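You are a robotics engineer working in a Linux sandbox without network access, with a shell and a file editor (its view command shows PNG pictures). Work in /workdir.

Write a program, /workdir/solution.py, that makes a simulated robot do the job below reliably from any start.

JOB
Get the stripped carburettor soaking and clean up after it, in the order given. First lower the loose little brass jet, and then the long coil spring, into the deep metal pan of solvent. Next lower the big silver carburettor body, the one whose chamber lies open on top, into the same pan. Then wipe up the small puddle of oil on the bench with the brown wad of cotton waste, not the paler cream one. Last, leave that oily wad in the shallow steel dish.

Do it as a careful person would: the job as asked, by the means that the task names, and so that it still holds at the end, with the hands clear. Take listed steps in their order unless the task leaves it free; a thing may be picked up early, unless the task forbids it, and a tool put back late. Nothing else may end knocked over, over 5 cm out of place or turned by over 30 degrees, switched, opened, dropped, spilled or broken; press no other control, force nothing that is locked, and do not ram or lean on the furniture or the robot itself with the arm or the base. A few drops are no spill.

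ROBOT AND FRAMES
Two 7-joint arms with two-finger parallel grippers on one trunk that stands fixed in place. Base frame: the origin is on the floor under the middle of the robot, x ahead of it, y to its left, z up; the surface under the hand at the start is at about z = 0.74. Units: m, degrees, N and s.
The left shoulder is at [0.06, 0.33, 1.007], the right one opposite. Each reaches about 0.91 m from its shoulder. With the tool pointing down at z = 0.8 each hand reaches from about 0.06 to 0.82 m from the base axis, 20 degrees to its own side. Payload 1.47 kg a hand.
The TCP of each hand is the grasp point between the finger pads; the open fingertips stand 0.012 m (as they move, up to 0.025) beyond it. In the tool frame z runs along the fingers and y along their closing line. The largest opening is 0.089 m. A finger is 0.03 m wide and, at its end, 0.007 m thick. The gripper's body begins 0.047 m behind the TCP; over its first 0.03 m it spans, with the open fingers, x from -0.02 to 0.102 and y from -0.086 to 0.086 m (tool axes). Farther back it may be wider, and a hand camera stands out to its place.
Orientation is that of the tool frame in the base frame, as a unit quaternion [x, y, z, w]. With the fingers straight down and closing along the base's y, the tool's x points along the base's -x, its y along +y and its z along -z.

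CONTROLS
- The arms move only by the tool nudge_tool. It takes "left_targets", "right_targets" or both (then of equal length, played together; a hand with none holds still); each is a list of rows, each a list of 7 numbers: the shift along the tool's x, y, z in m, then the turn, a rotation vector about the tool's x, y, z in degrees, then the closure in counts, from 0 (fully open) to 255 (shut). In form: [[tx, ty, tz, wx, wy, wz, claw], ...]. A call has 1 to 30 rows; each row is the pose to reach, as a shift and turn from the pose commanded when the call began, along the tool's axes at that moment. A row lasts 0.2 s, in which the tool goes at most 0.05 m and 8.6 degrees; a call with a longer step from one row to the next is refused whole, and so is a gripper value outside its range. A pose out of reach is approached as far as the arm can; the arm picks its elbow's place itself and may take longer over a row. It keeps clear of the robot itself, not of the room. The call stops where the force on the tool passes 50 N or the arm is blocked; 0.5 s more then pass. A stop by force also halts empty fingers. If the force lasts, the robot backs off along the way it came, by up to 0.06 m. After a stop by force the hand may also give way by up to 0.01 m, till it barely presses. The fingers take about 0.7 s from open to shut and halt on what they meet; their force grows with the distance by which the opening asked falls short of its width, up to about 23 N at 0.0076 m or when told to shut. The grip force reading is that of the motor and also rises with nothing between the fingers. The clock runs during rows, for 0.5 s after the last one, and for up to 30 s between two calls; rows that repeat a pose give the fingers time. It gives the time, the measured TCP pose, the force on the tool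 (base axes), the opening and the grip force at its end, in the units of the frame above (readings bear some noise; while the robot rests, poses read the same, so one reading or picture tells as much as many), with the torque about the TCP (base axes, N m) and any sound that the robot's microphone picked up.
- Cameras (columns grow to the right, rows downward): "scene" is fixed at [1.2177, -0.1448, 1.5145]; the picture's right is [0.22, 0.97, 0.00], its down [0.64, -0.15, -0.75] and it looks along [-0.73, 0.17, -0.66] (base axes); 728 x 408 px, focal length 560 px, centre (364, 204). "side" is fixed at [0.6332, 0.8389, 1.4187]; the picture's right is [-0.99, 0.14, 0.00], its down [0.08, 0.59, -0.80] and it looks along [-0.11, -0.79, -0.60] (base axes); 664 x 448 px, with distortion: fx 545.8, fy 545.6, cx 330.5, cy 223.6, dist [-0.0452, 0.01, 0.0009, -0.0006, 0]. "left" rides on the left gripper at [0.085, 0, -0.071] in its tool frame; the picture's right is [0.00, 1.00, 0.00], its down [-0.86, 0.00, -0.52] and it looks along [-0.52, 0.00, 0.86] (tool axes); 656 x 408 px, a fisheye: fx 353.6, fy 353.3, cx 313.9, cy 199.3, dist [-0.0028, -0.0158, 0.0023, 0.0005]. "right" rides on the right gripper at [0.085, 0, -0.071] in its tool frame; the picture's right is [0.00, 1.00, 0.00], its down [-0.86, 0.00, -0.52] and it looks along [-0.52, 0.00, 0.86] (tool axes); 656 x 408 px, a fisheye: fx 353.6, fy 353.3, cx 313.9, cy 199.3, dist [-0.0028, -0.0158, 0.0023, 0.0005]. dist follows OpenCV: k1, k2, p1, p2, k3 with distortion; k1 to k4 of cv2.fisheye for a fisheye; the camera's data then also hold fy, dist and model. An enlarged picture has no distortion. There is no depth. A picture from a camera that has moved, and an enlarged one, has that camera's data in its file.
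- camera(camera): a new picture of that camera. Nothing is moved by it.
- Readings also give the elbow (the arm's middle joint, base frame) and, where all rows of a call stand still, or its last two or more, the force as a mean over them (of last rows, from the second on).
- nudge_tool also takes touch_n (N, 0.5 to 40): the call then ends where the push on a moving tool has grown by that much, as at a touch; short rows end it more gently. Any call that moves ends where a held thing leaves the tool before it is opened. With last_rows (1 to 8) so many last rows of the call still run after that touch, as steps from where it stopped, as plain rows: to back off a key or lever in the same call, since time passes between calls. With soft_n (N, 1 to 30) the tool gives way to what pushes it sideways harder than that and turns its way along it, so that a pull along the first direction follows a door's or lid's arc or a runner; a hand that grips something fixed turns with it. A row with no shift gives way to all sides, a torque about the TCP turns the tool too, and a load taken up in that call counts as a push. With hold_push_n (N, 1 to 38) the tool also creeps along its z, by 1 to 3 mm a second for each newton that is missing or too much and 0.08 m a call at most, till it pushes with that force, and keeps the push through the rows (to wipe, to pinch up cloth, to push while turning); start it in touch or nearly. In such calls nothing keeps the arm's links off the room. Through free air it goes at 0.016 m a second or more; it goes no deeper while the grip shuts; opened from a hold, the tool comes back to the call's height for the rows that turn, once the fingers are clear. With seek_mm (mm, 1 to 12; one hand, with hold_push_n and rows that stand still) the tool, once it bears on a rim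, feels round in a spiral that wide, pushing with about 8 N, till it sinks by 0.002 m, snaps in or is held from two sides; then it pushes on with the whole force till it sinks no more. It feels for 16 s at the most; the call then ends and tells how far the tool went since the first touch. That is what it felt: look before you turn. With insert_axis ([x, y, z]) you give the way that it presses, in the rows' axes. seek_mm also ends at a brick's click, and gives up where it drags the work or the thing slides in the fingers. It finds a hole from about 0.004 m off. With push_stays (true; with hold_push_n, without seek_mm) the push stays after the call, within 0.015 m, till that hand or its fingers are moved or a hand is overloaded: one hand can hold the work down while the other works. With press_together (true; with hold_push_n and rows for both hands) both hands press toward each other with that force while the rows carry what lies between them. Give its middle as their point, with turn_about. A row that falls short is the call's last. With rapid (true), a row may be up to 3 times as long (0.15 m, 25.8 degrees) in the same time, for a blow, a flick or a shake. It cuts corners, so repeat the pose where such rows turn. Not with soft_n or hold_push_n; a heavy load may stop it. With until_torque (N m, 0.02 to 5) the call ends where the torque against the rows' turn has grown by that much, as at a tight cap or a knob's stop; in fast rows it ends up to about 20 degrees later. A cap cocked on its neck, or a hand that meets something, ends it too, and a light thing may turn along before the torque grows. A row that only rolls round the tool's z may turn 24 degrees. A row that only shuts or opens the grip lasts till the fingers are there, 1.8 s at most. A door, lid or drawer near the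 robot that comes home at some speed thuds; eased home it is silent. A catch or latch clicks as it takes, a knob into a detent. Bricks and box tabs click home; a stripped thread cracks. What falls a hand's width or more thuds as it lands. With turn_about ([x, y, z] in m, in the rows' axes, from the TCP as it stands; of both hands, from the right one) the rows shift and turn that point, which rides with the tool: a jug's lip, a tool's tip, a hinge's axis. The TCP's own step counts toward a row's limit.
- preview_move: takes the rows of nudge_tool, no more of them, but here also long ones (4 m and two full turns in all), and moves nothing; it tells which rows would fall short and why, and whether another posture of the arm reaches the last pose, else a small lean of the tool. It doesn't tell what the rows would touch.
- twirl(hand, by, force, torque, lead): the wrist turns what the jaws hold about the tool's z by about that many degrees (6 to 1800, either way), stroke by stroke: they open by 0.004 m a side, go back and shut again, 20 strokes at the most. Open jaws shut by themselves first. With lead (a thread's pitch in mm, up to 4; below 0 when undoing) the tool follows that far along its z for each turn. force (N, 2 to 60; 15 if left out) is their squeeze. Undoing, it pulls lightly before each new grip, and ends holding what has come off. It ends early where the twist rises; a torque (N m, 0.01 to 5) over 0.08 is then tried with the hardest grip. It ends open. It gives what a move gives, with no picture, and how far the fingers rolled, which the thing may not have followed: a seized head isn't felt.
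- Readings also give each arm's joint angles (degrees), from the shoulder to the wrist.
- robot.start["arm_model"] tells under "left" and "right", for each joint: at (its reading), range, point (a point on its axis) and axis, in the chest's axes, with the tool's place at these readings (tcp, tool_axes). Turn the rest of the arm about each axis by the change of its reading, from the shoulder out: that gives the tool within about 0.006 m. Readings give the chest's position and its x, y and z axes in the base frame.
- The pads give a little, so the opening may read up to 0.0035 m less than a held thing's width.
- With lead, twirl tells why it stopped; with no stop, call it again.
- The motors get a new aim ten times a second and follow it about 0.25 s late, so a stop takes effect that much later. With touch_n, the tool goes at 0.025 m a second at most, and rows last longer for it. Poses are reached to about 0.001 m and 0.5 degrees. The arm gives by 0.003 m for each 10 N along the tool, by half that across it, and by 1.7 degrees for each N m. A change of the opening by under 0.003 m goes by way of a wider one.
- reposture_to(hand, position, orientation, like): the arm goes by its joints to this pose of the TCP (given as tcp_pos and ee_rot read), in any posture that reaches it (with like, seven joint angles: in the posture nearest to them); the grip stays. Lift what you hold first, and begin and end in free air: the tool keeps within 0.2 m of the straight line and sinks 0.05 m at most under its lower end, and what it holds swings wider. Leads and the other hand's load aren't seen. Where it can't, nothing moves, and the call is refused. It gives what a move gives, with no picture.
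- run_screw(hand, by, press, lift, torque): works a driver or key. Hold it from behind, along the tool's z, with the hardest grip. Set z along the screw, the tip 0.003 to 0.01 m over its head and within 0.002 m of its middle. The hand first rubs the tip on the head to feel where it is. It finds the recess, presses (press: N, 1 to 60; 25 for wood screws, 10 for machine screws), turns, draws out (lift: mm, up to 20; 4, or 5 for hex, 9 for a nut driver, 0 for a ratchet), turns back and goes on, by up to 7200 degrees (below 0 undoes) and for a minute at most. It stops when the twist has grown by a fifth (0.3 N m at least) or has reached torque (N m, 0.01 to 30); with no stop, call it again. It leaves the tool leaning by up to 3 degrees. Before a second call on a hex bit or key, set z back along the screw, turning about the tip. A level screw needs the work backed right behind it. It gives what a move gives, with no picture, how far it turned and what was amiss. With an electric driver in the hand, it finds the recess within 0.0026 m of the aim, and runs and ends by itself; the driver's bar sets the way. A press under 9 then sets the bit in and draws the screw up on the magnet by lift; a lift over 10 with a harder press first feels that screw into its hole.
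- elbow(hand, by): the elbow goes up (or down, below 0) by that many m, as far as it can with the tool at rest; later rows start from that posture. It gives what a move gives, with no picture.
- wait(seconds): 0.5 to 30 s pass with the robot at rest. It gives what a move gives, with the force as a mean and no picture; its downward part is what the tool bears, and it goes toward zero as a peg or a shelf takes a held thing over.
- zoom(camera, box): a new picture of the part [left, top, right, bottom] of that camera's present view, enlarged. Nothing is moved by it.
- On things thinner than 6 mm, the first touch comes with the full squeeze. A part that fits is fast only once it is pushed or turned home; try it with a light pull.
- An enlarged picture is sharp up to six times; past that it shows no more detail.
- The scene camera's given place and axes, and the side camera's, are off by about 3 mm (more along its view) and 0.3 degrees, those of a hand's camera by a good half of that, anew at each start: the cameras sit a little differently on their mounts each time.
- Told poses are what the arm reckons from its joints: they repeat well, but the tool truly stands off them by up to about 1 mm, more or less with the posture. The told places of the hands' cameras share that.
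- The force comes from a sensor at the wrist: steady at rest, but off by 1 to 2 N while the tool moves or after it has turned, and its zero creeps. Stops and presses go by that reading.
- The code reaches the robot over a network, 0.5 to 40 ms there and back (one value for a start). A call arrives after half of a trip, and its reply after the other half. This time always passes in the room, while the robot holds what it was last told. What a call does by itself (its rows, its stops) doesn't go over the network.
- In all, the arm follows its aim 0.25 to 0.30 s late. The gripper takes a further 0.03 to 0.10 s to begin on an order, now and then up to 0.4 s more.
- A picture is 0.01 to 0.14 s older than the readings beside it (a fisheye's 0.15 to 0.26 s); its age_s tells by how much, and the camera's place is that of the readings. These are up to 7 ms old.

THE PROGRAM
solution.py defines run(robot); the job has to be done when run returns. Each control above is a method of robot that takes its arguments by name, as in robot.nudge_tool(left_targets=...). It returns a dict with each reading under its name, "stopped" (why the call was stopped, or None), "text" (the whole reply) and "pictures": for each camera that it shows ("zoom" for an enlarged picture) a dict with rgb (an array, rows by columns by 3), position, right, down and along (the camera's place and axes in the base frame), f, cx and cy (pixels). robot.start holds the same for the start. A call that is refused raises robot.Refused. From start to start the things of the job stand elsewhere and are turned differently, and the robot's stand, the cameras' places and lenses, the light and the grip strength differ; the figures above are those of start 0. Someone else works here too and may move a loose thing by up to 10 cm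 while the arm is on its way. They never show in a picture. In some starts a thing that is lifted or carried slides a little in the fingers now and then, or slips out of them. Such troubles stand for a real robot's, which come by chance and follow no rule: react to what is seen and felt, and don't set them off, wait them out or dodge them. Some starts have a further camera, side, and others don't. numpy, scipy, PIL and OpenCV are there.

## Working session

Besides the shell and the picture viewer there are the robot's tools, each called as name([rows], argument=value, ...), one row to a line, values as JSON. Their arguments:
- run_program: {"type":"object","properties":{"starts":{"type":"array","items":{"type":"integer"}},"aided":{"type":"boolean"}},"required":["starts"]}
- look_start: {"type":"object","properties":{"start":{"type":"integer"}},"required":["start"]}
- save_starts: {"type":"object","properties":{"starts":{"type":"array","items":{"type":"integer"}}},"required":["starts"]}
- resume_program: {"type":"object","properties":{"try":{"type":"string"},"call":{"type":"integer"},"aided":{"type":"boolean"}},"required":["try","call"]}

Start 0 reads:
clock: 0.0
left_tcp_pos: [0.38, 0.2649, 1.077]
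left_ee_rot: [-0.001, 1.0, 0.001, 0.002]
left_wrist_force: [0.0, 0.0, 0.0]
left_torque: [0.0, 0.0, 0.0]
left_grip_width: 0.0887
left_grasp_force: 0.1
left_joint angles: [81.6, -50.0, -43.7, 124.1, -32.4, 95.7, -133.5]
left_elbow: [0.067, 0.533, 1.2239]
right_tcp_pos: [0.3747, -0.1141, 1.1109]
right_ee_rot: [0.0, 1.0, 0.001, 0.001]
right_wrist_force: [0.0, 0.0, 0.0]
right_torque: [0.0, 0.0, 0.0]
right_grip_width: 0.0887
right_grasp_force: 0.1
right_joint angles: [55.4, -19.1, -16.8, 111.7, -5.4, 86.6, -140.3]
right_elbow: [0.0449, -0.378, 1.3]
chest position: [-0.0, -0.0001, 1.0071]
chest axes: [[1.0, -0.0002, 0.0], [0.0002, 1.0, 0.0], [0.0, 0.0, 1.0]]
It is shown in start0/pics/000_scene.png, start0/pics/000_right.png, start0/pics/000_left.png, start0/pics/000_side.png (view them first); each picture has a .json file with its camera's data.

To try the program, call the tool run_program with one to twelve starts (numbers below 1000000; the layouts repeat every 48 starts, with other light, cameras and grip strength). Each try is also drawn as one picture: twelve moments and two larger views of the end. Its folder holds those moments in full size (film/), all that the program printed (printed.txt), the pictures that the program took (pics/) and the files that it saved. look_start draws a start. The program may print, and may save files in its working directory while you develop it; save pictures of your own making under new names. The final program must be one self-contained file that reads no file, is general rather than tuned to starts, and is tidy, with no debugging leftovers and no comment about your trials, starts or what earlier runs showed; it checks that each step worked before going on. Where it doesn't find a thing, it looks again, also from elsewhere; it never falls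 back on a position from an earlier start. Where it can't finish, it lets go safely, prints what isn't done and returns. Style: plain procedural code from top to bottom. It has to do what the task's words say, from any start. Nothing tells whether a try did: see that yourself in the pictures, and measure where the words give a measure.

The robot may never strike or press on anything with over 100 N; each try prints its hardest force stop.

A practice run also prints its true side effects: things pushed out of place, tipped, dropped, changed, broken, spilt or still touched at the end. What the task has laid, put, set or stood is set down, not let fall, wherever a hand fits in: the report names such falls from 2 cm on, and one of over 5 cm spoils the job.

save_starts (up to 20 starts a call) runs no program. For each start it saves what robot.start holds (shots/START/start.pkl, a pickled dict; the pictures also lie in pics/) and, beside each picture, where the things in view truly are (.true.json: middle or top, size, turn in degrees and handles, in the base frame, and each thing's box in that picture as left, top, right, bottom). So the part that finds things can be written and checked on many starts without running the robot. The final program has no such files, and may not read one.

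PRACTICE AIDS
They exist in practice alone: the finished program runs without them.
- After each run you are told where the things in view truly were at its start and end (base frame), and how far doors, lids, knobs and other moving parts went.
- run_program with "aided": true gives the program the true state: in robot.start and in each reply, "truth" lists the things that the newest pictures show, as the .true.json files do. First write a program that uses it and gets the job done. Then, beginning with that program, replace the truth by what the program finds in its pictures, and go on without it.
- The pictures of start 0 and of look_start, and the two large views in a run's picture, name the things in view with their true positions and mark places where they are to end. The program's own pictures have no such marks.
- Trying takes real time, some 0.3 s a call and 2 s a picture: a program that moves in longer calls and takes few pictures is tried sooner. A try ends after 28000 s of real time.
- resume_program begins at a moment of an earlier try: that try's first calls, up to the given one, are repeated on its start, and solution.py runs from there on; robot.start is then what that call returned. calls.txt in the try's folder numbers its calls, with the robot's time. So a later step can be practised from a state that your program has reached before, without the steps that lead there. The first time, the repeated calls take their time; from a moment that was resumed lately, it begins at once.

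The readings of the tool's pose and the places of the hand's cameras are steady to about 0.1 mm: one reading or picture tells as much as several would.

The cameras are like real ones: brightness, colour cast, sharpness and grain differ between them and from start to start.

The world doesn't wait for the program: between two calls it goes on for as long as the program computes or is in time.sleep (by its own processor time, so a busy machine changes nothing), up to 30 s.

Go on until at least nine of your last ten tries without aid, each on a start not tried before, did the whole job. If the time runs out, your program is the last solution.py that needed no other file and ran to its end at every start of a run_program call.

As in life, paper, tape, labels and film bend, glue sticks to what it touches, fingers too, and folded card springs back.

```bash
cd /workdir; ls -laR . | head -50; cat start0/pics/*.json; nproc; free -g; python3 -V; python3 -c "import cv2, scipy, numpy; print(cv2.__version__, scipy.__version__, numpy.__version__)"; pip list 2>/dev/null
```

```text
.:
total 16
drwxr-xr-x  4 agent agent 4096 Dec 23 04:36 .
drwxr-xr-x 22 root  root  4096 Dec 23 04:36 ..
drwxr-xr-x  2 agent agent 4096 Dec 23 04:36 pics
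drwxr-xr-x  3 agent agent 4096 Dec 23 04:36 start0

./pics:
total 8
drwxr-xr-x 2 agent agent 4096 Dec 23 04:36 .
drwxr-xr-x 4 agent agent 4096 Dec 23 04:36 ..

./start0:
total 12
drwxr-xr-x 3 agent agent 4096 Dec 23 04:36 .
drwxr-xr-x 4 agent agent 4096 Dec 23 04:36 ..
drwxr-xr-x 2 agent agent 4096 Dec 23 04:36 pics

./start0/pics:
total 1684
drwxr-xr-x 2 agent agent   4096 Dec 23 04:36 .
drwxr-xr-x 3 agent agent   4096 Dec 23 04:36 ..
-rw-r--r-- 1 agent agent    271 Jan  1  1970 000_left.json
-rw-r--r-- 1 agent agent 396037 Jan  1  1970 000_left.png
-rw-r--r-- 1 agent agent    271 Jan  1  1970 000_right.json
-rw-r--r-- 1 agent agent 405973 Jan  1  1970 000_right.png
-rw-r--r-- 1 agent agent    197 Jan  1  1970 000_scene.json
-rw-r--r-- 1 agent agent 443384 Jan  1  1970 000_scene.png
-rw-r--r-- 1 agent agent    274 Jan  1  1970 000_side.json
-rw-r--r-- 1 agent agent 444000 Jan  1  1970 000_side.png
{"position": [0.294, 0.2643, 1.1468], "right": [-0.0023, 1.0, 0.0015], "down": [0.8545, 0.0012, 0.5196], "along": [0.5196, 0.0025, -0.8545], "f": 353.6, "cx": 313.9, "cy": 199.3, "fy": 353.3, "dist": [-0.0028, -0.0158, 0.0023, 0.0005], "model": "fisheye", "age_s": 0.238}{"position": [0.2885, -0.1141, 1.1802], "right": [-0.0012, 1.0, 0.0007], "down": [0.8554, 0.0006, 0.518], "along": [0.518, 0.0013, -0.8554], "f": 353.6, "cx": 313.9, "cy": 199.3, "fy": 353.3, "dist": [-0.0028, -0.0158, 0.0023, 0.0005], "model": "fisheye", "age_s": 0.219}{"position": [1.2177, -0.1448, 1.5145], "right": [0.2246, 0.9745, 0.0], "down": [0.6448, -0.1486, -0.7497], "along": [-0.7306, 0.1684, -0.6617], "f": 560.5, "cx": 364.0, "cy": 204.0, "age_s": 0.05}{"position": [0.6332, 0.8389, 1.4187], "right": [-0.9904, 0.138, 0.0], "down": [0.0826, 0.5931, -0.8008], "along": [-0.1105, -0.7932, -0.5989], "f": 545.8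, "cx": 330.5, "cy": 223.6, "fy": 545.6, "dist": [-0.0452, 0.01, 0.0009, -0.0006, 0], "model": "radial", "age_s": 0.037}2
               total        used        free      shared  buff/cache   available
Mem:               3           0           3           0           0           3
Swap:              0           0           0
Python 3.13.15
4.12.0 1.16.1 2.3.5
```

View /workdir/start0/pics/000_scene.png

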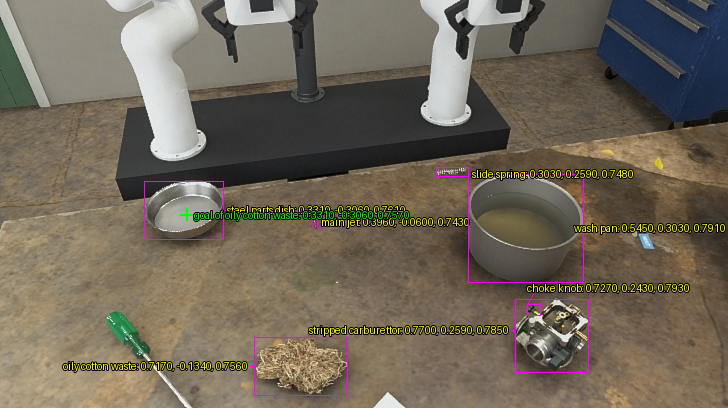

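View /workdir/start0/pics/000_right.png

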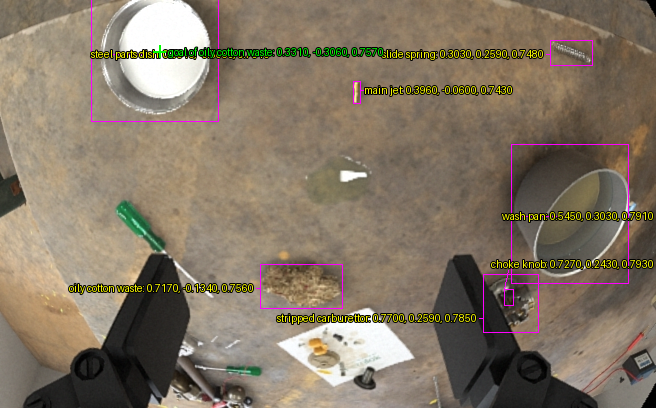

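View /workdir/start0/pics/000_left.png

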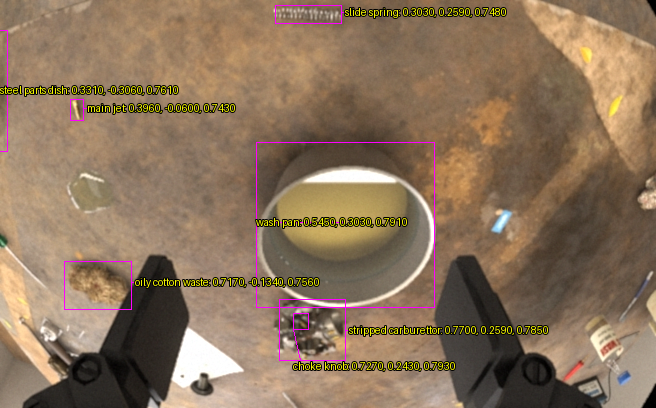

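View /workdir/start0/pics/000_side.png

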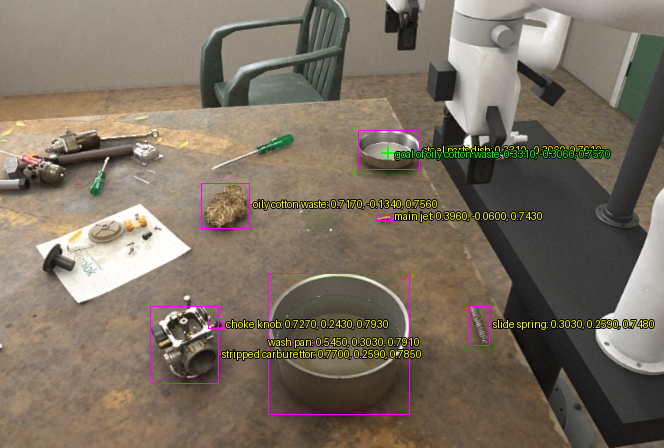

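save_starts(starts=[0,1,2,3,4,5,6,7,8,9,10,11,12,13,14,15,16,17,18,19])

```text
shots/0: start.pkl, pics/000_scene.true.json, pics/000_right.true.json, pics/000_left.true.json, pics/000_side.true.json
shots/1: start.pkl, pics/000_scene.true.json, pics/000_right.true.json, pics/000_left.true.json, pics/000_side.true.json
shots/2: start.pkl, pics/000_scene.true.json, pics/000_right.true.json, pics/000_left.true.json, pics/000_side.true.json
shots/3: start.pkl, pics/000_scene.true.json, pics/000_right.true.json, pics/000_left.true.json, pics/000_side.true.json
shots/4: start.pkl, pics/000_scene.true.json, pics/000_right.true.json, pics/000_left.true.json, pics/000_side.true.json
shots/5: start.pkl, pics/000_scene.true.json, pics/000_right.true.json, pics/000_left.true.json, pics/000_side.true.json
shots/6: start.pkl, pics/000_scene.true.json, pics/000_right.true.json, pics/000_left.true.json, pics/000_side.true.json
shots/7: start.pkl, pics/000_scene.true.json, pics/000_right.true.json, pics/000_left.true.json, pics/000_side.true.json
shots/8: start.pkl, pics/000_scene.true.json, pics/000_right.true.json, pics/000_left.true.json, pics/000_side.true.json
shots/9: start.pkl, pics/000_scene.true.json, pics/000_right.true.json, pics/000_left.true.json, pics/000_side.true.json
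shots/10: start.pkl, pics/000_scene.true.json, pics/000_right.true.json, pics/000_left.true.json, pics/000_side.true.json
shots/11: start.pkl, pics/000_scene.true.json, pics/000_right.true.json, pics/000_left.true.json, pics/000_side.true.json
shots/12: start.pkl, pics/000_scene.true.json, pics/000_right.true.json, pics/000_left.true.json, pics/000_side.true.json
shots/13: start.pkl, pics/000_scene.true.json, pics/000_right.true.json, pics/000_left.true.json, pics/000_side.true.json
shots/14: start.pkl, pics/000_scene.true.json, pics/000_right.true.json, pics/000_left.true.json, pics/000_side.true.json
shots/15: start.pkl, pics/000_scene.true.json, pics/000_right.true.json, pics/000_left.true.json, pics/000_side.true.json
shots/16: start.pkl, pics/000_scene.true.json, pics/000_right.true.json, pics/000_left.true.json, pics/000_side.true.json
shots/17: start.pkl, pics/000_scene.true.json, pics/000_right.true.json, pics/000_left.true.json, pics/000_side.true.json
shots/18: start.pkl, pics/000_scene.true.json, pics/000_right.true.json, pics/000_left.true.json, pics/000_side.true.json
shots/19: start.pkl, pics/000_scene.true.json, pics/000_right.true.json, pics/000_left.true.json, pics/000_side.true.json
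```

```bash
cd /workdir; ls -R shots/0 shots/1; cat shots/0/pics/*.true.json; python3 -c "
import pickle
s=pickle.load(open('shots/0/start.pkl','rb'))
for k,v in s.items():
    if k=='pictures':
        for n,p in v.items(): print(n,{a:(b if a!='rgb' else b.shape) for a,b in p.items()})
    else: print(k,repr(v))
"
```

```text
shots/0:
pics
start.pkl

shots/0/pics:
000_left.json
000_left.png
000_left.true.json
000_right.json
000_right.png
000_right.true.json
000_scene.json
000_scene.png
000_scene.true.json
000_side.json
000_side.png
000_side.true.json

shots/1:
pics
start.pkl

shots/1/pics:
000_left.json
000_left.png
000_left.true.json
000_right.json
000_right.png
000_right.true.json
000_scene.json
000_scene.png
000_scene.true.json
000_side.json
000_side.png
000_side.true.json
{"time_s": 0.0, "things": [{"name": "main jet", "centre": [0.396, -0.06, 0.743], "size": [0.007, 0.008, 0.028], "yaw": -90.0, "tilt": 85, "foot_top_z": [0.738, 0.749], "box": [70, 99, 83, 120]}, {"name": "wash pan", "centre": [0.545, 0.303, 0.791], "size": [0.202, 0.197, 0.102], "yaw": -48.0, "tilt": 0, "foot_top_z": [0.74, 0.842], "box": [256, 142, 434, 307]}, {"name": "slide spring", "centre": [0.303, 0.259, 0.748], "size": [0.072, 0.015, 0.015], "yaw": -94.0, "tilt": 0, "foot_top_z": [0.74, 0.755], "box": [275, 5, 341, 23]}, {"name": "stripped carburettor", "centre": [0.77, 0.259, 0.785], "size": [0.102, 0.088, 0.091], "yaw": -62.0, "tilt": 0, "foot_top_z": [0.74, 0.831], "box": [279, 299, 345, 360]}, {"name": "oily cotton waste", "centre": [0.717, -0.134, 0.756], "corners": [[0.762, -0.121, 0.748], [0.718, -0.073, 0.76], [0.685, -0.184, 0.75], [0.712, -0.196, 0.754]], "top_z": 0.779, "box": [64, 261, 131, 309]}, {"name": "steel parts dish", "centre": [0.331, -0.306, 0.761], "size": [0.15, 0.146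, 0.042], "yaw": 141.0, "tilt": 0, "foot_top_z": [0.74, 0.782], "box": [-72, 30, 7, 151]}, {"name": "choke knob", "centre": [0.727, 0.243, 0.793], "handles": [[0.722, 0.24, 0.793]], "moves": "slides", "axis": [-0.88, -0.47, 0.0], "now": 0.0, "shut_open": [0.0, 0.013], "box": [293, 313, 308, 329]}]}{"time_s": 0.0, "things": [{"name": "main jet", "centre": [0.396, -0.06, 0.743], "size": [0.007, 0.008, 0.028], "yaw": -90.0, "tilt": 85, "foot_top_z": [0.738, 0.749], "box": [353, 81, 360, 103]}, {"name": "wash pan", "centre": [0.545, 0.303, 0.791], "size": [0.202, 0.197, 0.102], "yaw": -48.0, "tilt": 0, "foot_top_z": [0.74, 0.842], "box": [511, 144, 628, 283]}, {"name": "slide spring", "centre": [0.303, 0.259, 0.748], "size": [0.072, 0.015, 0.015], "yaw": -94.0, "tilt": 0, "foot_top_z": [0.74, 0.755], "box": [550, 40, 592, 65]}, {"name": "stripped carburettor", "centre": [0.77, 0.259, 0.785], "size": [0.102, 0.088, 0.091], "yaw": -62.0, "tilt": 0, "foot_top_z": [0.74, 0.831], "box": [483, 274, 538, 332]}, {"name": "oily cotton waste", "centre": [0.717, -0.134, 0.756], "corners": [[0.762, -0.121, 0.748], [0.718, -0.073, 0.76], [0.685, -0.184, 0.75], [0.712, -0.196, 0.754]], "top_z": 0.779, "box": [260, 264, 342, 308]}, {"name": "steel parts dish", "centre": [0.331, -0.306, 0.761], "size": [0.15, 0.146, 0.042], "yaw": 141.0, "tilt": 0, "foot_top_z": [0.74, 0.782], "box": [91, -16, 218, 121]}, {"name": "choke knob", "centre": [0.727, 0.243, 0.793], "handles": [[0.722, 0.24, 0.793]], "moves": "slides", "axis": [-0.88, -0.47, 0.0], "now": 0.0, "shut_open": [0.0, 0.013], "box": [504, 289, 513, 305]}]}{"time_s": 0.0, "things": [{"name": "main jet", "centre": [0.396, -0.06, 0.743], "size": [0.007, 0.008, 0.028], "yaw": -90.0, "tilt": 85, "foot_top_z": [0.738, 0.749], "box": [312, 217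, 317, 229]}, {"name": "wash pan", "centre": [0.545, 0.303, 0.791], "size": [0.202, 0.197, 0.102], "yaw": -48.0, "tilt": 0, "foot_top_z": [0.74, 0.842], "box": [468, 174, 583, 282]}, {"name": "slide spring", "centre": [0.303, 0.259, 0.748], "size": [0.072, 0.015, 0.015], "yaw": -94.0, "tilt": 0, "foot_top_z": [0.74, 0.755], "box": [436, 167, 468, 176]}, {"name": "stripped carburettor", "centre": [0.77, 0.259, 0.785], "size": [0.102, 0.088, 0.091], "yaw": -62.0, "tilt": 0, "foot_top_z": [0.74, 0.831], "box": [515, 299, 588, 372]}, {"name": "oily cotton waste", "centre": [0.717, -0.134, 0.756], "corners": [[0.762, -0.121, 0.748], [0.718, -0.073, 0.76], [0.685, -0.184, 0.75], [0.712, -0.196, 0.754]], "top_z": 0.779, "box": [254, 337, 347, 395]}, {"name": "steel parts dish", "centre": [0.331, -0.306, 0.761], "size": [0.15, 0.146, 0.042], "yaw": 141.0, "tilt": 0, "foot_top_z": [0.74, 0.782], "box": [144, 181, 223, 239]}, {"name": "choke knob", "centre": [0.727, 0.243, 0.793], "handles": [[0.722, 0.24, 0.793]], "moves": "slides", "axis": [-0.88, -0.47, 0.0], "now": 0.0, "shut_open": [0.0, 0.013], "box": [527, 304, 540, 315]}]}{"time_s": 0.0, "things": [{"name": "main jet", "centre": [0.396, -0.06, 0.743], "size": [0.007, 0.008, 0.028], "yaw": -90.0, "tilt": 85, "foot_top_z": [0.738, 0.749], "box": [376, 215, 390, 220]}, {"name": "wash pan", "centre": [0.545, 0.303, 0.791], "size": [0.202, 0.197, 0.102], "yaw": -48.0, "tilt": 0, "foot_top_z": [0.74, 0.842], "box": [268, 273, 409, 414]}, {"name": "slide spring", "centre": [0.303, 0.259, 0.748], "size": [0.072, 0.015, 0.015], "yaw": -94.0, "tilt": 0, "foot_top_z": [0.74, 0.755], "box": [469, 306, 489, 345]}, {"name": "stripped carburettor", "centre": [0.77, 0.259, 0.785], "size": [0.102, 0.088, 0.091], "yaw": -62.0, "tilt": 0, "foot_top_z":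 [0.74, 0.831], "box": [150, 306, 218, 383]}, {"name": "oily cotton waste", "centre": [0.717, -0.134, 0.756], "corners": [[0.762, -0.121, 0.748], [0.718, -0.073, 0.76], [0.685, -0.184, 0.75], [0.712, -0.196, 0.754]], "top_z": 0.779, "box": [201, 183, 249, 228]}, {"name": "steel parts dish", "centre": [0.331, -0.306, 0.761], "size": [0.15, 0.146, 0.042], "yaw": 141.0, "tilt": 0, "foot_top_z": [0.74, 0.782], "box": [358, 130, 419, 169]}, {"name": "choke knob", "centre": [0.727, 0.243, 0.793], "handles": [[0.722, 0.24, 0.793]], "moves": "slides", "axis": [-0.88, -0.47, 0.0], "now": 0.0, "shut_open": [0.0, 0.013], "box": [208, 319, 222, 328]}]}stopped None
text 'clock: 0.0\nleft_tcp_pos: [0.38, 0.2649, 1.077]\nleft_ee_rot: [-0.001, 1.0, 0.001, 0.002]\nleft_wrist_force: [0.0, 0.0, 0.0]\nleft_torque: [0.0, 0.0, 0.0]\nleft_grip_width: 0.0887\nleft_grasp_force: 0.1\nleft_joint angles: [81.6, -50.0, -43.7, 124.1, -32.4, 95.7, -133.5]\nleft_elbow: [0.067, 0.533, 1.2239]\nright_tcp_pos: [0.3747, -0.1141, 1.1109]\nright_ee_rot: [0.0, 1.0, 0.001, 0.001]\nright_wrist_force: [0.0, 0.0, 0.0]\nright_torque: [0.0, 0.0, 0.0]\nright_grip_width: 0.0887\nright_grasp_force: 0.1\nright_joint angles: [55.4, -19.1, -16.8, 111.7, -5.4, 86.6, -140.3]\nright_elbow: [0.0449, -0.378, 1.3]\nchest position: [-0.0, -0.0001, 1.0071]\nchest axes: [[1.0, -0.0002, 0.0], [0.0002, 1.0, 0.0], [0.0, 0.0, 1.0]]'
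clock 0.0
left_tcp_pos [0.38, 0.2649, 1.077]
left_ee_rot [-0.001, 1.0, 0.001, 0.002]
left_wrist_force [0.0, 0.0, 0.0]
left_torque [0.0, 0.0, 0.0]
left_grip_width 0.0887
left_grasp_force 0.1
left_joint angles [81.6, -50.0, -43.7, 124.1, -32.4, 95.7, -133.5]
left_elbow [0.067, 0.533, 1.2239]
right_tcp_pos [0.3747, -0.1141, 1.1109]
right_ee_rot [0.0, 1.0, 0.001, 0.001]
right_wrist_force [0.0, 0.0, 0.0]
right_torque [0.0, 0.0, 0.0]
right_grip_width 0.0887
right_grasp_force 0.1
right_joint angles [55.4, -19.1, -16.8, 111.7, -5.4, 86.6, -140.3]
right_elbow [0.0449, -0.378, 1.3]
chest position [-0.0, -0.0001, 1.0071]
chest axes [[1.0, -0.0002, 0.0], [0.0002, 1.0, 0.0], [0.0, 0.0, 1.0]]
scene {'position': array([ 1.2177, -0.1448,  1.5145]), 'right': array([0.2246, 0.9745, 0.    ]), 'down': array([ 0.6448, -0.1486, -0.7497]), 'along': array([-0.7306,  0.1684, -0.6617]), 'f': 560.5, 'cx': 364.0, 'cy': 204.0, 'age_s': 0.05, 'rgb': (408, 728, 3)}
right {'position': array([ 0.2885, -0.1141,  1.1802]), 'right': array([-1.2e-03,  1.0e+00,  7.0e-04]), 'down': array([8.554e-01, 6.000e-04, 5.180e-01]), 'along': array([ 0.518 ,  0.0013, -0.8554]), 'f': 353.6, 'cx': 313.9, 'cy': 199.3, 'fy': 353.3, 'dist': array([-0.0028, -0.0158,  0.0023,  0.0005]), 'model': 'fisheye', 'age_s': 0.219, 'rgb': (408, 656, 3)}
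left {'position': array([0.294 , 0.2643, 1.1468]), 'right': array([-0.0023,  1.    ,  0.0015]), 'down': array([0.8545, 0.0012, 0.5196]), 'along': array([ 0.5196,  0.0025, -0.8545]), 'f': 353.6, 'cx': 313.9, 'cy': 199.3, 'fy': 353.3, 'dist': array([-0.0028, -0.0158,  0.0023,  0.0005]), 'model': 'fisheye', 'age_s': 0.238, 'rgb': (408, 656, 3)}
side {'position': array([0.6332, 0.8389, 1.4187]), 'right': array([-0.9904,  0.138 ,  0.    ]), 'down': array([ 0.0826,  0.5931, -0.8008]), 'along': array([-0.1105, -0.7932, -0.5989]), 'f': 545.8, 'cx': 330.5, 'cy': 223.6, 'fy': 545.6, 'dist': array([-0.0452,  0.01  ,  0.0009, -0.0006,  0.    ]), 'model': 'radial', 'age_s': 0.037, 'rgb': (448, 664, 3)}
arm_model {'left': {'at': [81.58, -50.05, -43.7, 124.05, -32.36, 95.67, -133.46], 'range': [[-175.0, 175.0], [-116.0, 118.0], [-175.0, 175.0], [-3.0, 181.0], [-175.0, 175.0], [-95.0, 178.0], [-175.0, 175.0]], 'point': [[0.06, 0.33, 0.0], [0.06, 0.33, 0.0], [0.0271, 0.5522, 0.1882], [0.0666, 0.5334, 0.2172], [0.3267, 0.3195, 0.3166], [0.3267, 0.3195, 0.3166], [0.3794, 0.2646, 0.2197]], 'axis': [[0.0, 0.0, -1.0], [0.9892, 0.1463, 0.0], [0.1122, -0.7583, -0.6422], [0.6502, 0.5447, -0.5296], [-0.6854, 0.7213, -0.0996], [0.7247, 0.6891, 0.0034], [-0.003, -0.0018, 1.0]], 'slides': [False, False, False, False, False, False, False], 'tcp': [0.3798, 0.2648, 0.0699], 'tool_axes': [[-1.0, -0.0017, -0.003], [-0.0017, 1.0, 0.0018], [0.003, 0.0018, -1.0]]}, 'right': {'at': [55.36, -19.1, -16.81, 111.66, -5.44, 86.61, -140.28], 'range': [[-175.0, 175.0], [-116.0, 118.0], [-175.0, 175.0], [-3.0, 181.0], [-175.0, 175.0], [-95.0, 178.0], [-175.0, 175.0]], 'point': [[0.06, -0.33, 0.0], [0.06, -0.33, 0.0], [0.0055, -0.4089, 0.2769], [0.045, -0.3784, 0.2933], [0.316, -0.1626, 0.3506], [0.316, -0.1626, 0.3506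], [0.3746, -0.114, 0.2537]], 'axis': [[0.0, 0.0, 1.0], [-0.8228, 0.5684, 0.0], [-0.186, -0.2692, 0.9449], [-0.6323, 0.7689, 0.0946], [0.7676, 0.6383, -0.0576], [-0.6394, 0.7689, 0.0], [0.0011, 0.0009, -1.0]], 'slides': [False, False, False, False, False, False, False], 'tcp': [0.3747, -0.1138, 0.1039], 'tool_axes': [[-1.0, -0.0004, -0.0011], [-0.0004, 1.0, 0.0009], [0.0011, 0.0009, -1.0]]}}
```

```bash
cd /workdir; mkdir -p dev; cat > dev/truth.py <<'E'
import json,glob,pickle,sys
import numpy as np
def truth(s):
    T={}
    for f in glob.glob(f'/workdir/shots/{s}/pics/*.true.json'):
        for t in json.load(open(f))['things']:
            T.setdefault(t['name'],dict(t,seen=[]))['seen'].append(f.split('_')[-1].split('.')[0])
    return T
def start(s): return pickle.load(open(f'/workdir/shots/{s}/start.pkl','rb'))
if __name__=='__main__':
  for s in map(int,sys.argv[1:]):
    S=start(s);T=truth(s)
    print('==',s,list(S['pictures']),S['left_tcp_pos'],S['right_tcp_pos'],S['chest position'],S['pictures']['scene']['position'])
    for n,t in sorted(T.items()):
        print('  ',n,t['centre'],t.get('size'),t.get('yaw'),t.get('tilt'),t.get('foot_top_z',t.get('top_z')),t['seen'])
E
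python3 dev/truth.py $(seq 0 19)
python3 -c "
from PIL import Image
for cam in ['scene']:
  for k in range(0,20,6):
    W=Image.new('RGB',(728*2,408*3))
    for i in range(6):
        if k+i<20: W.paste(Image.open(f'shots/{k+i}/pics/000_{cam}.png').resize((728,408)),(728*(i%2),408*(i//2)))
    W.save(f'dev/m_{cam}_{k}.png')
"
```

```text
== 0 ['scene', 'right', 'left', 'side'] [0.38, 0.2649, 1.077] [0.3747, -0.1141, 1.1109] [-0.0, -0.0001, 1.0071] [ 1.2177 -0.1448  1.5145]
   choke knob [0.727, 0.243, 0.793] None None None None ['side', 'scene', 'right', 'left']
   main jet [0.396, -0.06, 0.743] [0.007, 0.008, 0.028] -90.0 85 [0.738, 0.749] ['side', 'scene', 'right', 'left']
   oily cotton waste [0.717, -0.134, 0.756] None None None 0.779 ['side', 'scene', 'right', 'left']
   slide spring [0.303, 0.259, 0.748] [0.072, 0.015, 0.015] -94.0 0 [0.74, 0.755] ['side', 'scene', 'right', 'left']
   steel parts dish [0.331, -0.306, 0.761] [0.15, 0.146, 0.042] 141.0 0 [0.74, 0.782] ['side', 'scene', 'right', 'left']
   stripped carburettor [0.77, 0.259, 0.785] [0.102, 0.088, 0.091] -62.0 0 [0.74, 0.831] ['side', 'scene', 'right', 'left']
   wash pan [0.545, 0.303, 0.791] [0.202, 0.197, 0.102] -48.0 0 [0.74, 0.842] ['side', 'scene', 'right', 'left']
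== 1 ['scene', 'right', 'left', 'side'] [0.3248, 0.2182, 1.1492] [0.3809, -0.0898, 1.0934] [0.0001, -0.0, 1.007] [0.9562 0.6809 1.9701]
   choke knob [0.565, 0.091, 0.793] None None None None ['side', 'scene', 'right', 'left']
   idle screw [0.574, 0.139, 0.819] None None None None ['side', 'scene', 'right', 'left']
   main jet [0.396, -0.01, 0.743] [0.007, 0.008, 0.028] -90.0 85 [0.738, 0.749] ['side', 'scene', 'right', 'left']
   oily cotton waste [0.717, -0.084, 0.756] None None None 0.779 ['side', 'scene', 'right', 'left']
   slide spring [0.371, 0.254, 0.748] [0.072, 0.015, 0.015] 46.0 0 [0.74, 0.755] ['side', 'scene', 'right', 'left']
   steel parts dish [0.366, -0.214, 0.761] [0.15, 0.146, 0.042] 142.0 0 [0.74, 0.782] ['side', 'scene', 'right', 'left']
   stripped carburettor [0.532, 0.123, 0.785] [0.102, 0.088, 0.091] 53.0 0 [0.74, 0.831] ['side', 'scene', 'right', 'left']
   throttle lever [0.574, 0.123, 0.787] None None None None ['side', 'scene', 'right', 'left']
   wash pan [0.609, 0.39, 0.791] [0.202, 0.197, 0.102] -37.0 0 [0.74, 0.842] ['side', 'scene', 'right', 'left']
== 2 ['scene', 'right', 'left', 'side'] [0.4012, 0.3274, 1.0702] [0.3916, 0.0061, 1.1238] [-0.0001, -0.0, 1.007] [1.0541 0.622  1.5025]
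   idle screw [0.712, 0.22, 0.819] None None None None ['side', 'scene', 'right', 'left']
   main jet [0.346, 0.04, 0.743] [0.007, 0.008, 0.028] -90.0 85 [0.738, 0.749] ['side', 'scene', 'right', 'left']
   oily cotton waste [0.667, -0.034, 0.756] None None None 0.779 ['side', 'scene', 'right', 'left']
   pilot jet [0.689, 0.188, 0.823] [0.006, 0.007, 0.02] 93.0 0 [0.813, 0.833] ['side', 'scene', 'right', 'left']
   slide spring [0.236, 0.216, 0.748] [0.072, 0.015, 0.015] 60.0 0 [0.74, 0.755] ['side', 'scene', 'right', 'left']
   steel parts dish [0.298, -0.125, 0.761] [0.15, 0.146, 0.042] -52.0 0 [0.74, 0.782] ['side', 'scene', 'right', 'left']
   stripped carburettor [0.69, 0.181, 0.785] [0.102, 0.088, 0.091] 93.0 0 [0.74, 0.831] ['side', 'scene', 'right', 'left']
   throttle lever [0.722, 0.208, 0.787] None None None None ['side', 'scene', 'right', 'left']
   wash pan [0.503, 0.485, 0.791] [0.202, 0.197, 0.102] -163.0 0 [0.74, 0.842] ['side', 'scene', 'right', 'left']
== 3 ['scene', 'right', 'left', 'side'] [0.4348, 0.1569, 1.0713] [0.435, -0.1585, 1.0695] [-0.0, -0.0001, 1.0069] [1.0963 0.3707 1.4549]
   choke knob [0.662, 0.062, 0.793] None None None None ['side', 'scene', 'right', 'left']
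   idle screw [0.624, 0.092, 0.819] None None None None ['side', 'scene', 'right', 'left']
   main jet [0.446, -0.06, 0.743] [0.007, 0.008, 0.028] -90.0 85 [0.738, 0.749] ['side', 'scene', 'right', 'left']
   oily cotton waste [0.767, -0.134, 0.756] None None None 0.779 ['side', 'scene', 'right', 'left']
   slide spring [0.411, 0.134, 0.748] [0.072, 0.015, 0.015] 104.0 0 [0.74, 0.755] ['side', 'scene', 'right', 'left']
   steel parts dish [0.468, -0.332, 0.761] [0.15, 0.146, 0.042] -46.0 0 [0.74, 0.782] ['side', 'scene', 'right', 'left']
   stripped carburettor [0.618, 0.047, 0.785] [0.102, 0.088, 0.091] 115.0 0 [0.74, 0.831] ['side', 'scene', 'right', 'left']
   throttle lever [0.637, 0.084, 0.787] None None None None ['side', 'scene', 'right', 'left']
   wash pan [0.746, 0.246, 0.791] [0.202, 0.197, 0.102] 170.0 0 [0.74, 0.842] ['side', 'scene', 'right', 'left']
== 4 ['scene', 'right', 'left', 'side'] [0.4285, 0.1743, 1.0558] [0.4193, -0.1956, 1.0842] [0.0, 0.0001, 1.0071] [-0.0653 -0.4004  1.5198]
   big screwdriver [0.606, -0.361, 0.753] [0.236, 0.03, 0.026] 33.0 0 [0.74, 0.766] ['side', 'scene', 'right', 'left']
   choke knob [0.59, 0.09, 0.793] None None None None ['side', 'scene', 'right', 'left']
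   idle screw [0.545, 0.109, 0.819] None None None None ['side', 'scene', 'right', 'left']
   main jet [0.346, -0.06, 0.743] [0.007, 0.008, 0.028] -90.0 85 [0.738, 0.749] ['side', 'scene', 'right', 'left']
   oily cotton waste [0.667, -0.134, 0.756] None None None 0.779 ['side', 'scene', 'right', 'left']
   slide spring [0.256, 0.015, 0.748] [0.072, 0.015, 0.015] 43.0 0 [0.74, 0.755] ['side', 'scene', 'right', 'left']
   steel parts dish [0.298, -0.199, 0.761] [0.15, 0.146, 0.042] 149.0 0 [0.74, 0.782] ['side', 'scene', 'right', 'left']
   stripped carburettor [0.551, 0.065, 0.785] [0.102, 0.088, 0.091] 131.0 0 [0.74, 0.831] ['side', 'scene', 'right', 'left']
   throttle lever [0.56, 0.106, 0.787] None None None None ['side', 'scene', 'right', 'left']
   wash pan [0.536, 0.296, 0.791] [0.202, 0.197, 0.102] 45.0 0 [0.74, 0.842] ['side', 'scene', 'right', 'left']
== 5 ['scene', 'right', 'left', 'side'] [0.3904, 0.2485, 1.1084] [0.4274, -0.1777, 1.0685] [0.0002, 0.0003, 1.0071] [1.0119 0.4597 1.5081]
   big screwdriver [0.706, -0.361, 0.753] [0.236, 0.03, 0.026] 33.0 0 [0.74, 0.766] ['side', 'scene', 'right', 'left']
   main jet [0.446, -0.06, 0.743] [0.007, 0.008, 0.028] -90.0 85 [0.738, 0.749] ['side', 'scene', 'right', 'left']
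   oily cotton waste [0.767, -0.134, 0.756] None None None 0.779 ['side', 'scene', 'right', 'left']
   slide spring [0.38, 0.239, 0.748] [0.072, 0.015, 0.015] 76.0 0 [0.74, 0.755] ['side', 'scene', 'right', 'left']
   steel parts dish [0.482, -0.398, 0.761] [0.15, 0.146, 0.042] 152.0 0 [0.74, 0.782] ['side', 'scene', 'right', 'left']
   stripped carburettor [0.849, 0.247, 0.785] [0.102, 0.088, 0.091] 70.0 0 [0.74, 0.831] ['side', 'scene', 'right', 'left']
   wash pan [0.575, 0.2, 0.791] [0.202, 0.197, 0.102] -145.0 0 [0.74, 0.842] ['side', 'scene', 'right', 'left']
== 6 ['scene', 'right', 'left', 'side'] [0.3582, 0.2936, 1.1037] [0.3836, -0.0787, 1.0909] [-0.0001, 0.0, 1.007] [0.8758 0.5644 1.5884]
   main jet [0.396, 0.04, 0.743] [0.007, 0.008, 0.028] -90.0 85 [0.738, 0.749] ['side', 'scene', 'right', 'left']
   oily cotton waste [0.717, -0.034, 0.756] None None None 0.779 ['side', 'scene', 'right', 'left']
   slide spring [0.286, 0.11, 0.748] [0.072, 0.015, 0.015] -33.0 0 [0.74, 0.755] ['side', 'scene', 'right', 'left']
   steel parts dish [0.344, -0.188, 0.761] [0.15, 0.146, 0.042] -38.0 0 [0.74, 0.782] ['side', 'scene', 'right', 'left']
   stripped carburettor [0.852, 0.294, 0.785] [0.102, 0.088, 0.091] 88.0 0 [0.74, 0.831] ['side', 'scene', 'right', 'left']
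   wash pan [0.581, 0.242, 0.791] [0.202, 0.197, 0.102] 5.0 0 [0.74, 0.842] ['side', 'scene', 'right', 'left']
== 7 ['scene', 'right', 'left', 'side'] [0.385, 0.2572, 1.0598] [0.3875, -0.0574, 1.1111] [0.0, -0.0001, 1.0071] [ 0.9259 -0.4623  1.6314]
   main jet [0.396, -0.01, 0.743] [0.007, 0.008, 0.028] -90.0 85 [0.738, 0.749] ['side', 'scene', 'right', 'left']
   oily cotton waste [0.717, -0.084, 0.756] None None None 0.779 ['side', 'scene', 'right', 'left']
   slide spring [0.35, 0.204, 0.748] [0.072, 0.015, 0.015] 90.0 0 [0.74, 0.755] ['side', 'scene', 'right', 'left']
   steel parts dish [0.356, -0.169, 0.761] [0.15, 0.146, 0.042] 92.0 0 [0.74, 0.782] ['side', 'scene', 'right', 'left']
   stripped carburettor [0.892, 0.249, 0.785] [0.102, 0.088, 0.091] 113.0 0 [0.74, 0.831] ['side', 'scene', 'right', 'left']
   wash pan [0.677, 0.377, 0.791] [0.202, 0.197, 0.102] 61.0 0 [0.74, 0.842] ['side', 'scene', 'right', 'left']
== 8 ['scene', 'right', 'left', 'side'] [0.3946, 0.2425, 1.1393] [0.3735, -0.1166, 1.0854] [0.0001, 0.0, 1.007] [ 0.7694 -0.5277  1.477 ]
   main jet [0.396, -0.01, 0.743] [0.007, 0.008, 0.028] -90.0 85 [0.738, 0.749] ['side', 'scene', 'right', 'left']
   oily cotton waste [0.717, -0.084, 0.756] None None None 0.779 ['side', 'scene', 'right', 'left']
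   slide spring [0.268, 0.064, 0.748] [0.072, 0.015, 0.015] -79.0 0 [0.74, 0.755] ['side', 'scene', 'right', 'left']
   steel parts dish [0.358, -0.152, 0.761] [0.15, 0.146, 0.042] 64.0 0 [0.74, 0.782] ['side', 'scene', 'right', 'left']
   stripped carburettor [0.716, 0.165, 0.785] [0.102, 0.088, 0.091] 83.0 0 [0.74, 0.831] ['side', 'scene', 'right', 'left']
   wash pan [0.551, 0.275, 0.791] [0.202, 0.197, 0.102] 179.0 0 [0.74, 0.842] ['side', 'scene', 'right', 'left']
== 9 ['scene', 'right', 'left', 'side'] [0.4294, 0.1724, 1.0786] [0.3696, -0.1284, 1.0992] [-0.0001, 0.0001, 1.007] [0.8136 0.7595 1.3605]
   choke knob [0.643, 0.108, 0.793] None None None None ['side', 'scene', 'right', 'left']
   idle screw [0.597, 0.125, 0.819] None None None None ['side', 'scene', 'right', 'left']
   main jet [0.346, -0.06, 0.743] [0.007, 0.008, 0.028] -90.0 85 [0.738, 0.749] ['side', 'scene', 'right', 'left']
   oily cotton waste [0.667, -0.134, 0.756] None None None 0.779 ['side', 'scene', 'right', 'left']
   slide spring [0.465, 0.051, 0.748] [0.072, 0.015, 0.015] -4.0 0 [0.74, 0.755] ['side', 'scene', 'right', 'left']
   steel parts dish [0.31, -0.188, 0.761] [0.15, 0.146, 0.042] 175.0 0 [0.74, 0.782] ['side', 'scene', 'right', 'left']
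   stripped carburettor [0.606, 0.081, 0.785] [0.102, 0.088, 0.091] 134.0 0 [0.74, 0.831] ['side', 'scene', 'right', 'left']
   throttle lever [0.613, 0.122, 0.787] None None None None ['side', 'scene', 'right', 'left']
   wash pan [0.603, 0.304, 0.791] [0.202, 0.197, 0.102] 32.0 0 [0.74, 0.842] ['side', 'scene', 'right', 'left']
== 10 ['scene', 'right', 'left', 'side'] [0.3553, 0.1647, 1.1456] [0.3511, -0.175, 1.1395] [0.0002, -0.0001, 1.0069] [ 1.1729 -0.2063  1.5609]
   main jet [0.396, -0.06, 0.743] [0.007, 0.008, 0.028] -90.0 85 [0.738, 0.749] ['side', 'scene', 'right', 'left']
   oily cotton waste [0.717, -0.134, 0.756] None None None 0.779 ['side', 'scene', 'right', 'left']
   slide spring [0.379, 0.018, 0.748] [0.072, 0.015, 0.015] 50.0 0 [0.74, 0.755] ['side', 'scene', 'right', 'left']
   steel parts dish [0.324, -0.419, 0.761] [0.15, 0.146, 0.042] 171.0 0 [0.74, 0.782] ['side', 'scene', 'right', 'left']
   stripped carburettor [0.687, 0.078, 0.785] [0.102, 0.088, 0.091] 105.0 0 [0.74, 0.831] ['side', 'scene', 'right', 'left']
   wash pan [0.692, 0.325, 0.791] [0.202, 0.197, 0.102] -92.0 0 [0.74, 0.842] ['side', 'scene', 'right', 'left']
== 11 ['scene', 'right', 'left', 'side'] [0.3431, 0.1888, 1.1616] [0.3697, -0.1277, 1.0769] [-0.0001, 0.0002, 1.0069] [1.0642 0.5028 1.4527]
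   main jet [0.396, -0.06, 0.743] [0.007, 0.008, 0.028] -90.0 85 [0.738, 0.749] ['side', 'scene', 'right', 'left']
   oily cotton waste [0.717, -0.134, 0.756] None None None 0.779 ['side', 'scene', 'right', 'left']
   slide spring [0.366, 0.077, 0.748] [0.072, 0.015, 0.015] 151.0 0 [0.74, 0.755] ['side', 'scene', 'right', 'left']
   steel parts dish [0.416, -0.456, 0.761] [0.15, 0.146, 0.042] 165.0 0 [0.74, 0.782] ['side', 'scene', 'right', 'left']
   stripped carburettor [0.89, 0.196, 0.785] [0.102, 0.088, 0.091] -61.0 0 [0.74, 0.831] ['side', 'scene', 'right', 'left']
   wash pan [0.575, 0.175, 0.791] [0.202, 0.197, 0.102] 13.0 0 [0.74, 0.842] ['side', 'scene', 'right', 'left']
== 12 ['scene', 'right', 'left', 'side'] [0.3721, 0.2747, 1.1244] [0.3849, -0.0726, 1.0682] [-0.0, 0.0002, 1.007] [ 1.1388 -0.3435  1.3761]
   choke knob [0.663, 0.14, 0.793] None None None None ['side', 'scene', 'right', 'left']
   idle screw [0.663, 0.091, 0.819] None None None None ['side', 'scene', 'right', 'left']
   main jet [0.396, -0.01, 0.743] [0.007, 0.008, 0.028] -90.0 85 [0.738, 0.749] ['side', 'scene', 'right', 'left']
   oily cotton waste [0.717, -0.084, 0.756] None None None 0.779 ['side', 'scene', 'right', 'left']
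   slide spring [0.405, 0.229, 0.748] [0.072, 0.015, 0.015] -131.0 0 [0.74, 0.755] ['side', 'scene', 'right', 'left']
   steel parts dish [0.35, -0.242, 0.761] [0.15, 0.146, 0.042] -135.0 0 [0.74, 0.782] ['side', 'scene', 'right', 'left']
   stripped carburettor [0.701, 0.114, 0.785] [0.102, 0.088, 0.091] -117.0 0 [0.74, 0.831] ['side', 'scene', 'right', 'left']
   throttle lever [0.66, 0.107, 0.787] None None None None ['side', 'scene', 'right', 'left']
   wash pan [0.605, 0.33, 0.791] [0.202, 0.197, 0.102] -31.0 0 [0.74, 0.842] ['side', 'scene', 'right', 'left']
== 13 ['scene', 'right', 'left', 'side'] [0.3688, 0.2786, 1.109] [0.3851, -0.0701, 1.1422] [-0.0001, 0.0001, 1.0071] [ 1.0213 -0.3824  1.5445]
   main jet [0.346, -0.01, 0.743] [0.007, 0.008, 0.028] -90.0 85 [0.738, 0.749] ['side', 'scene', 'right', 'left']
   oily cotton waste [0.667, -0.084, 0.756] None None None 0.779 ['side', 'scene', 'right', 'left']
   slide spring [0.326, 0.268, 0.748] [0.072, 0.015, 0.015] -8.0 0 [0.74, 0.755] ['side', 'scene', 'right', 'left']
   steel parts dish [0.37, -0.326, 0.761] [0.15, 0.146, 0.042] 168.0 0 [0.74, 0.782] ['side', 'scene', 'right', 'left']
   stripped carburettor [0.692, 0.307, 0.785] [0.102, 0.088, 0.091] 70.0 0 [0.74, 0.831] ['side', 'scene', 'right', 'left']
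   wash pan [0.496, 0.292, 0.791] [0.202, 0.197, 0.102] 3.0 0 [0.74, 0.842] ['side', 'scene', 'right', 'left']
== 14 ['scene', 'right', 'left', 'side'] [0.3437, 0.31, 1.1509] [0.319, -0.0352, 1.1581] [-0.0001, -0.0, 1.0071] [1.1009 0.0961 1.698 ]
   main jet [0.346, 0.04, 0.743] [0.007, 0.008, 0.028] -90.0 85 [0.738, 0.749] ['side', 'scene', 'right', 'left']
   oily cotton waste [0.667, -0.034, 0.756] None None None 0.779 ['side', 'scene', 'right', 'left']
   slide spring [0.235, -0.007, 0.748] [0.072, 0.015, 0.015] 159.0 0 [0.74, 0.755] ['side', 'scene', 'right', 'left']
   steel parts dish [0.324, -0.211, 0.761] [0.15, 0.146, 0.042] -79.0 0 [0.74, 0.782] ['side', 'scene', 'right', 'left']
   stripped carburettor [0.726, 0.293, 0.785] [0.102, 0.088, 0.091] -120.0 0 [0.74, 0.831] ['side', 'scene', 'right', 'left']
   wash pan [0.516, 0.463, 0.791] [0.202, 0.197, 0.102] -25.0 0 [0.74, 0.842] ['side', 'scene', 'right', 'left']
== 15 ['scene', 'right', 'left', 'side'] [0.4089, 0.217, 1.0711] [0.3794, -0.0964, 1.0777] [0.0, -0.0001, 1.0069] [0.9495 0.2743 1.6678]
   choke knob [0.658, 0.08, 0.793] None None None None ['side', 'scene', 'right', 'left']
   idle screw [0.642, 0.126, 0.819] None None None None ['side', 'scene', 'right', 'left']
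   main jet [0.396, -0.01, 0.743] [0.007, 0.008, 0.028] -90.0 85 [0.738, 0.749] ['side', 'scene', 'right', 'left']
   oily cotton waste [0.717, -0.084, 0.756] None None None 0.779 ['side', 'scene', 'right', 'left']
   slide spring [0.279, 0.075, 0.748] [0.072, 0.015, 0.015] 32.0 0 [0.74, 0.755] ['side', 'scene', 'right', 'left']
   steel parts dish [0.435, -0.394, 0.761] [0.15, 0.146, 0.042] -70.0 0 [0.74, 0.782] ['side', 'scene', 'right', 'left']
   stripped carburettor [0.614, 0.092, 0.785] [0.102, 0.088, 0.091] 82.0 0 [0.74, 0.831] ['side', 'scene', 'right', 'left']
   throttle lever [0.65, 0.112, 0.787] None None None None ['side', 'scene', 'right', 'left']
   wash pan [0.566, 0.34, 0.791] [0.202, 0.197, 0.102] 33.0 0 [0.74, 0.842] ['side', 'scene', 'right', 'left']
== 16 ['scene', 'right', 'left', 'side'] [0.3986, 0.2348, 1.1019] [0.3703, -0.1277, 1.1482] [0.0001, -0.0001, 1.007] [ 0.7686 -0.5652  1.5158]
   main jet [0.446, -0.01, 0.743] [0.007, 0.008, 0.028] -90.0 85 [0.738, 0.749] ['side', 'scene', 'right', 'left']
   oily cotton waste [0.767, -0.084, 0.756] None None None 0.779 ['side', 'scene', 'right', 'left']
   slide spring [0.366, 0.236, 0.748] [0.072, 0.015, 0.015] 31.0 0 [0.74, 0.755] ['side', 'scene', 'right', 'left']
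   steel parts dish [0.461, -0.242, 0.761] [0.15, 0.146, 0.042] 32.0 0 [0.74, 0.782] ['side', 'scene', 'right', 'left']
   stripped carburettor [0.725, 0.05, 0.785] [0.102, 0.088, 0.091] 7.0 0 [0.74, 0.831] ['side', 'scene', 'right', 'left']
   wash pan [0.658, 0.305, 0.791] [0.202, 0.197, 0.102] -140.0 0 [0.74, 0.842] ['side', 'scene', 'right', 'left']
== 17 ['scene', 'right', 'left', 'side'] [0.3757, 0.2698, 1.0763] [0.3688, -0.1312, 1.0951] [0.0, 0.0, 1.007] [1.0215 0.5158 1.5354]
   choke knob [0.64, 0.19, 0.793] None None None None ['side', 'scene', 'right', 'left']
   idle screw [0.616, 0.147, 0.819] None None None None ['side', 'scene', 'right', 'left']
   main jet [0.396, -0.01, 0.743] [0.007, 0.008, 0.028] -90.0 85 [0.738, 0.749] ['side', 'scene', 'right', 'left']
   oily cotton waste [0.717, -0.084, 0.756] None None None 0.779 ['side', 'scene', 'right', 'left']
   slide spring [0.463, 0.089, 0.748] [0.072, 0.015, 0.015] -78.0 0 [0.74, 0.755] ['side', 'scene', 'right', 'left']
   steel parts dish [0.403, -0.323, 0.761] [0.15, 0.146, 0.042] -55.0 0 [0.74, 0.782] ['side', 'scene', 'right', 'left']
   stripped carburettor [0.661, 0.149, 0.785] [0.102, 0.088, 0.091] -146.0 0 [0.74, 0.831] ['side', 'scene', 'right', 'left']
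   throttle lever [0.621, 0.162, 0.787] None None None None ['side', 'scene', 'right', 'left']
   wash pan [0.583, 0.412, 0.791] [0.202, 0.197, 0.102] -129.0 0 [0.74, 0.842] ['side', 'scene', 'right', 'left']
== 18 ['scene', 'right', 'left', 'side'] [0.4021, 0.2292, 1.0715] [0.4256, -0.1816, 1.074] [-0.0001, 0.0, 1.0068] [ 1.0554 -0.5324  1.4268]
   big screwdriver [0.606, -0.361, 0.753] [0.236, 0.03, 0.026] 33.0 0 [0.74, 0.766] ['side', 'scene', 'right', 'left']
   main jet [0.346, -0.06, 0.743] [0.007, 0.008, 0.028] -90.0 85 [0.738, 0.749] ['side', 'scene', 'right', 'left']
   oily cotton waste [0.667, -0.134, 0.756] None None None 0.779 ['side', 'scene', 'right', 'left']
   slide spring [0.212, 0.142, 0.748] [0.072, 0.015, 0.015] -85.0 0 [0.74, 0.755] ['side', 'scene', 'right', 'left']
   steel parts dish [0.34, -0.287, 0.761] [0.15, 0.146, 0.042] -156.0 0 [0.74, 0.782] ['side', 'scene', 'right', 'left']
   stripped carburettor [0.803, 0.172, 0.785] [0.102, 0.088, 0.091] 94.0 0 [0.74, 0.831] ['side', 'scene', 'right', 'left']
   wash pan [0.562, 0.255, 0.791] [0.202, 0.197, 0.102] 150.0 0 [0.74, 0.842] ['side', 'scene', 'right', 'left']
== 19 ['scene', 'right', 'left', 'side'] [0.3567, 0.1602, 1.113] [0.4394, -0.1456, 1.0651] [-0.0, -0.0, 1.0068] [ 0.8902 -0.5202  1.67  ]
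   main jet [0.446, -0.06, 0.743] [0.007, 0.008, 0.028] -90.0 85 [0.738, 0.749] ['side', 'scene', 'right', 'left']
   oily cotton waste [0.767, -0.134, 0.756] None None None 0.779 ['side', 'scene', 'right', 'left']
   slide spring [0.447, 0.186, 0.748] [0.072, 0.015, 0.015] -110.0 0 [0.74, 0.755] ['side', 'scene', 'right', 'left']
   steel parts dish [0.47, -0.32, 0.761] [0.15, 0.146, 0.042] -37.0 0 [0.74, 0.782] ['side', 'scene', 'right', 'left']
   stripped carburettor [0.916, 0.221, 0.785] [0.102, 0.088, 0.091] -174.0 0 [0.74, 0.831] ['side', 'scene', 'right', 'left']
   wash pan [0.698, 0.163, 0.791] [0.202, 0.197, 0.102] -100.0 0 [0.74, 0.842] ['side', 'scene', 'right', 'left']
```

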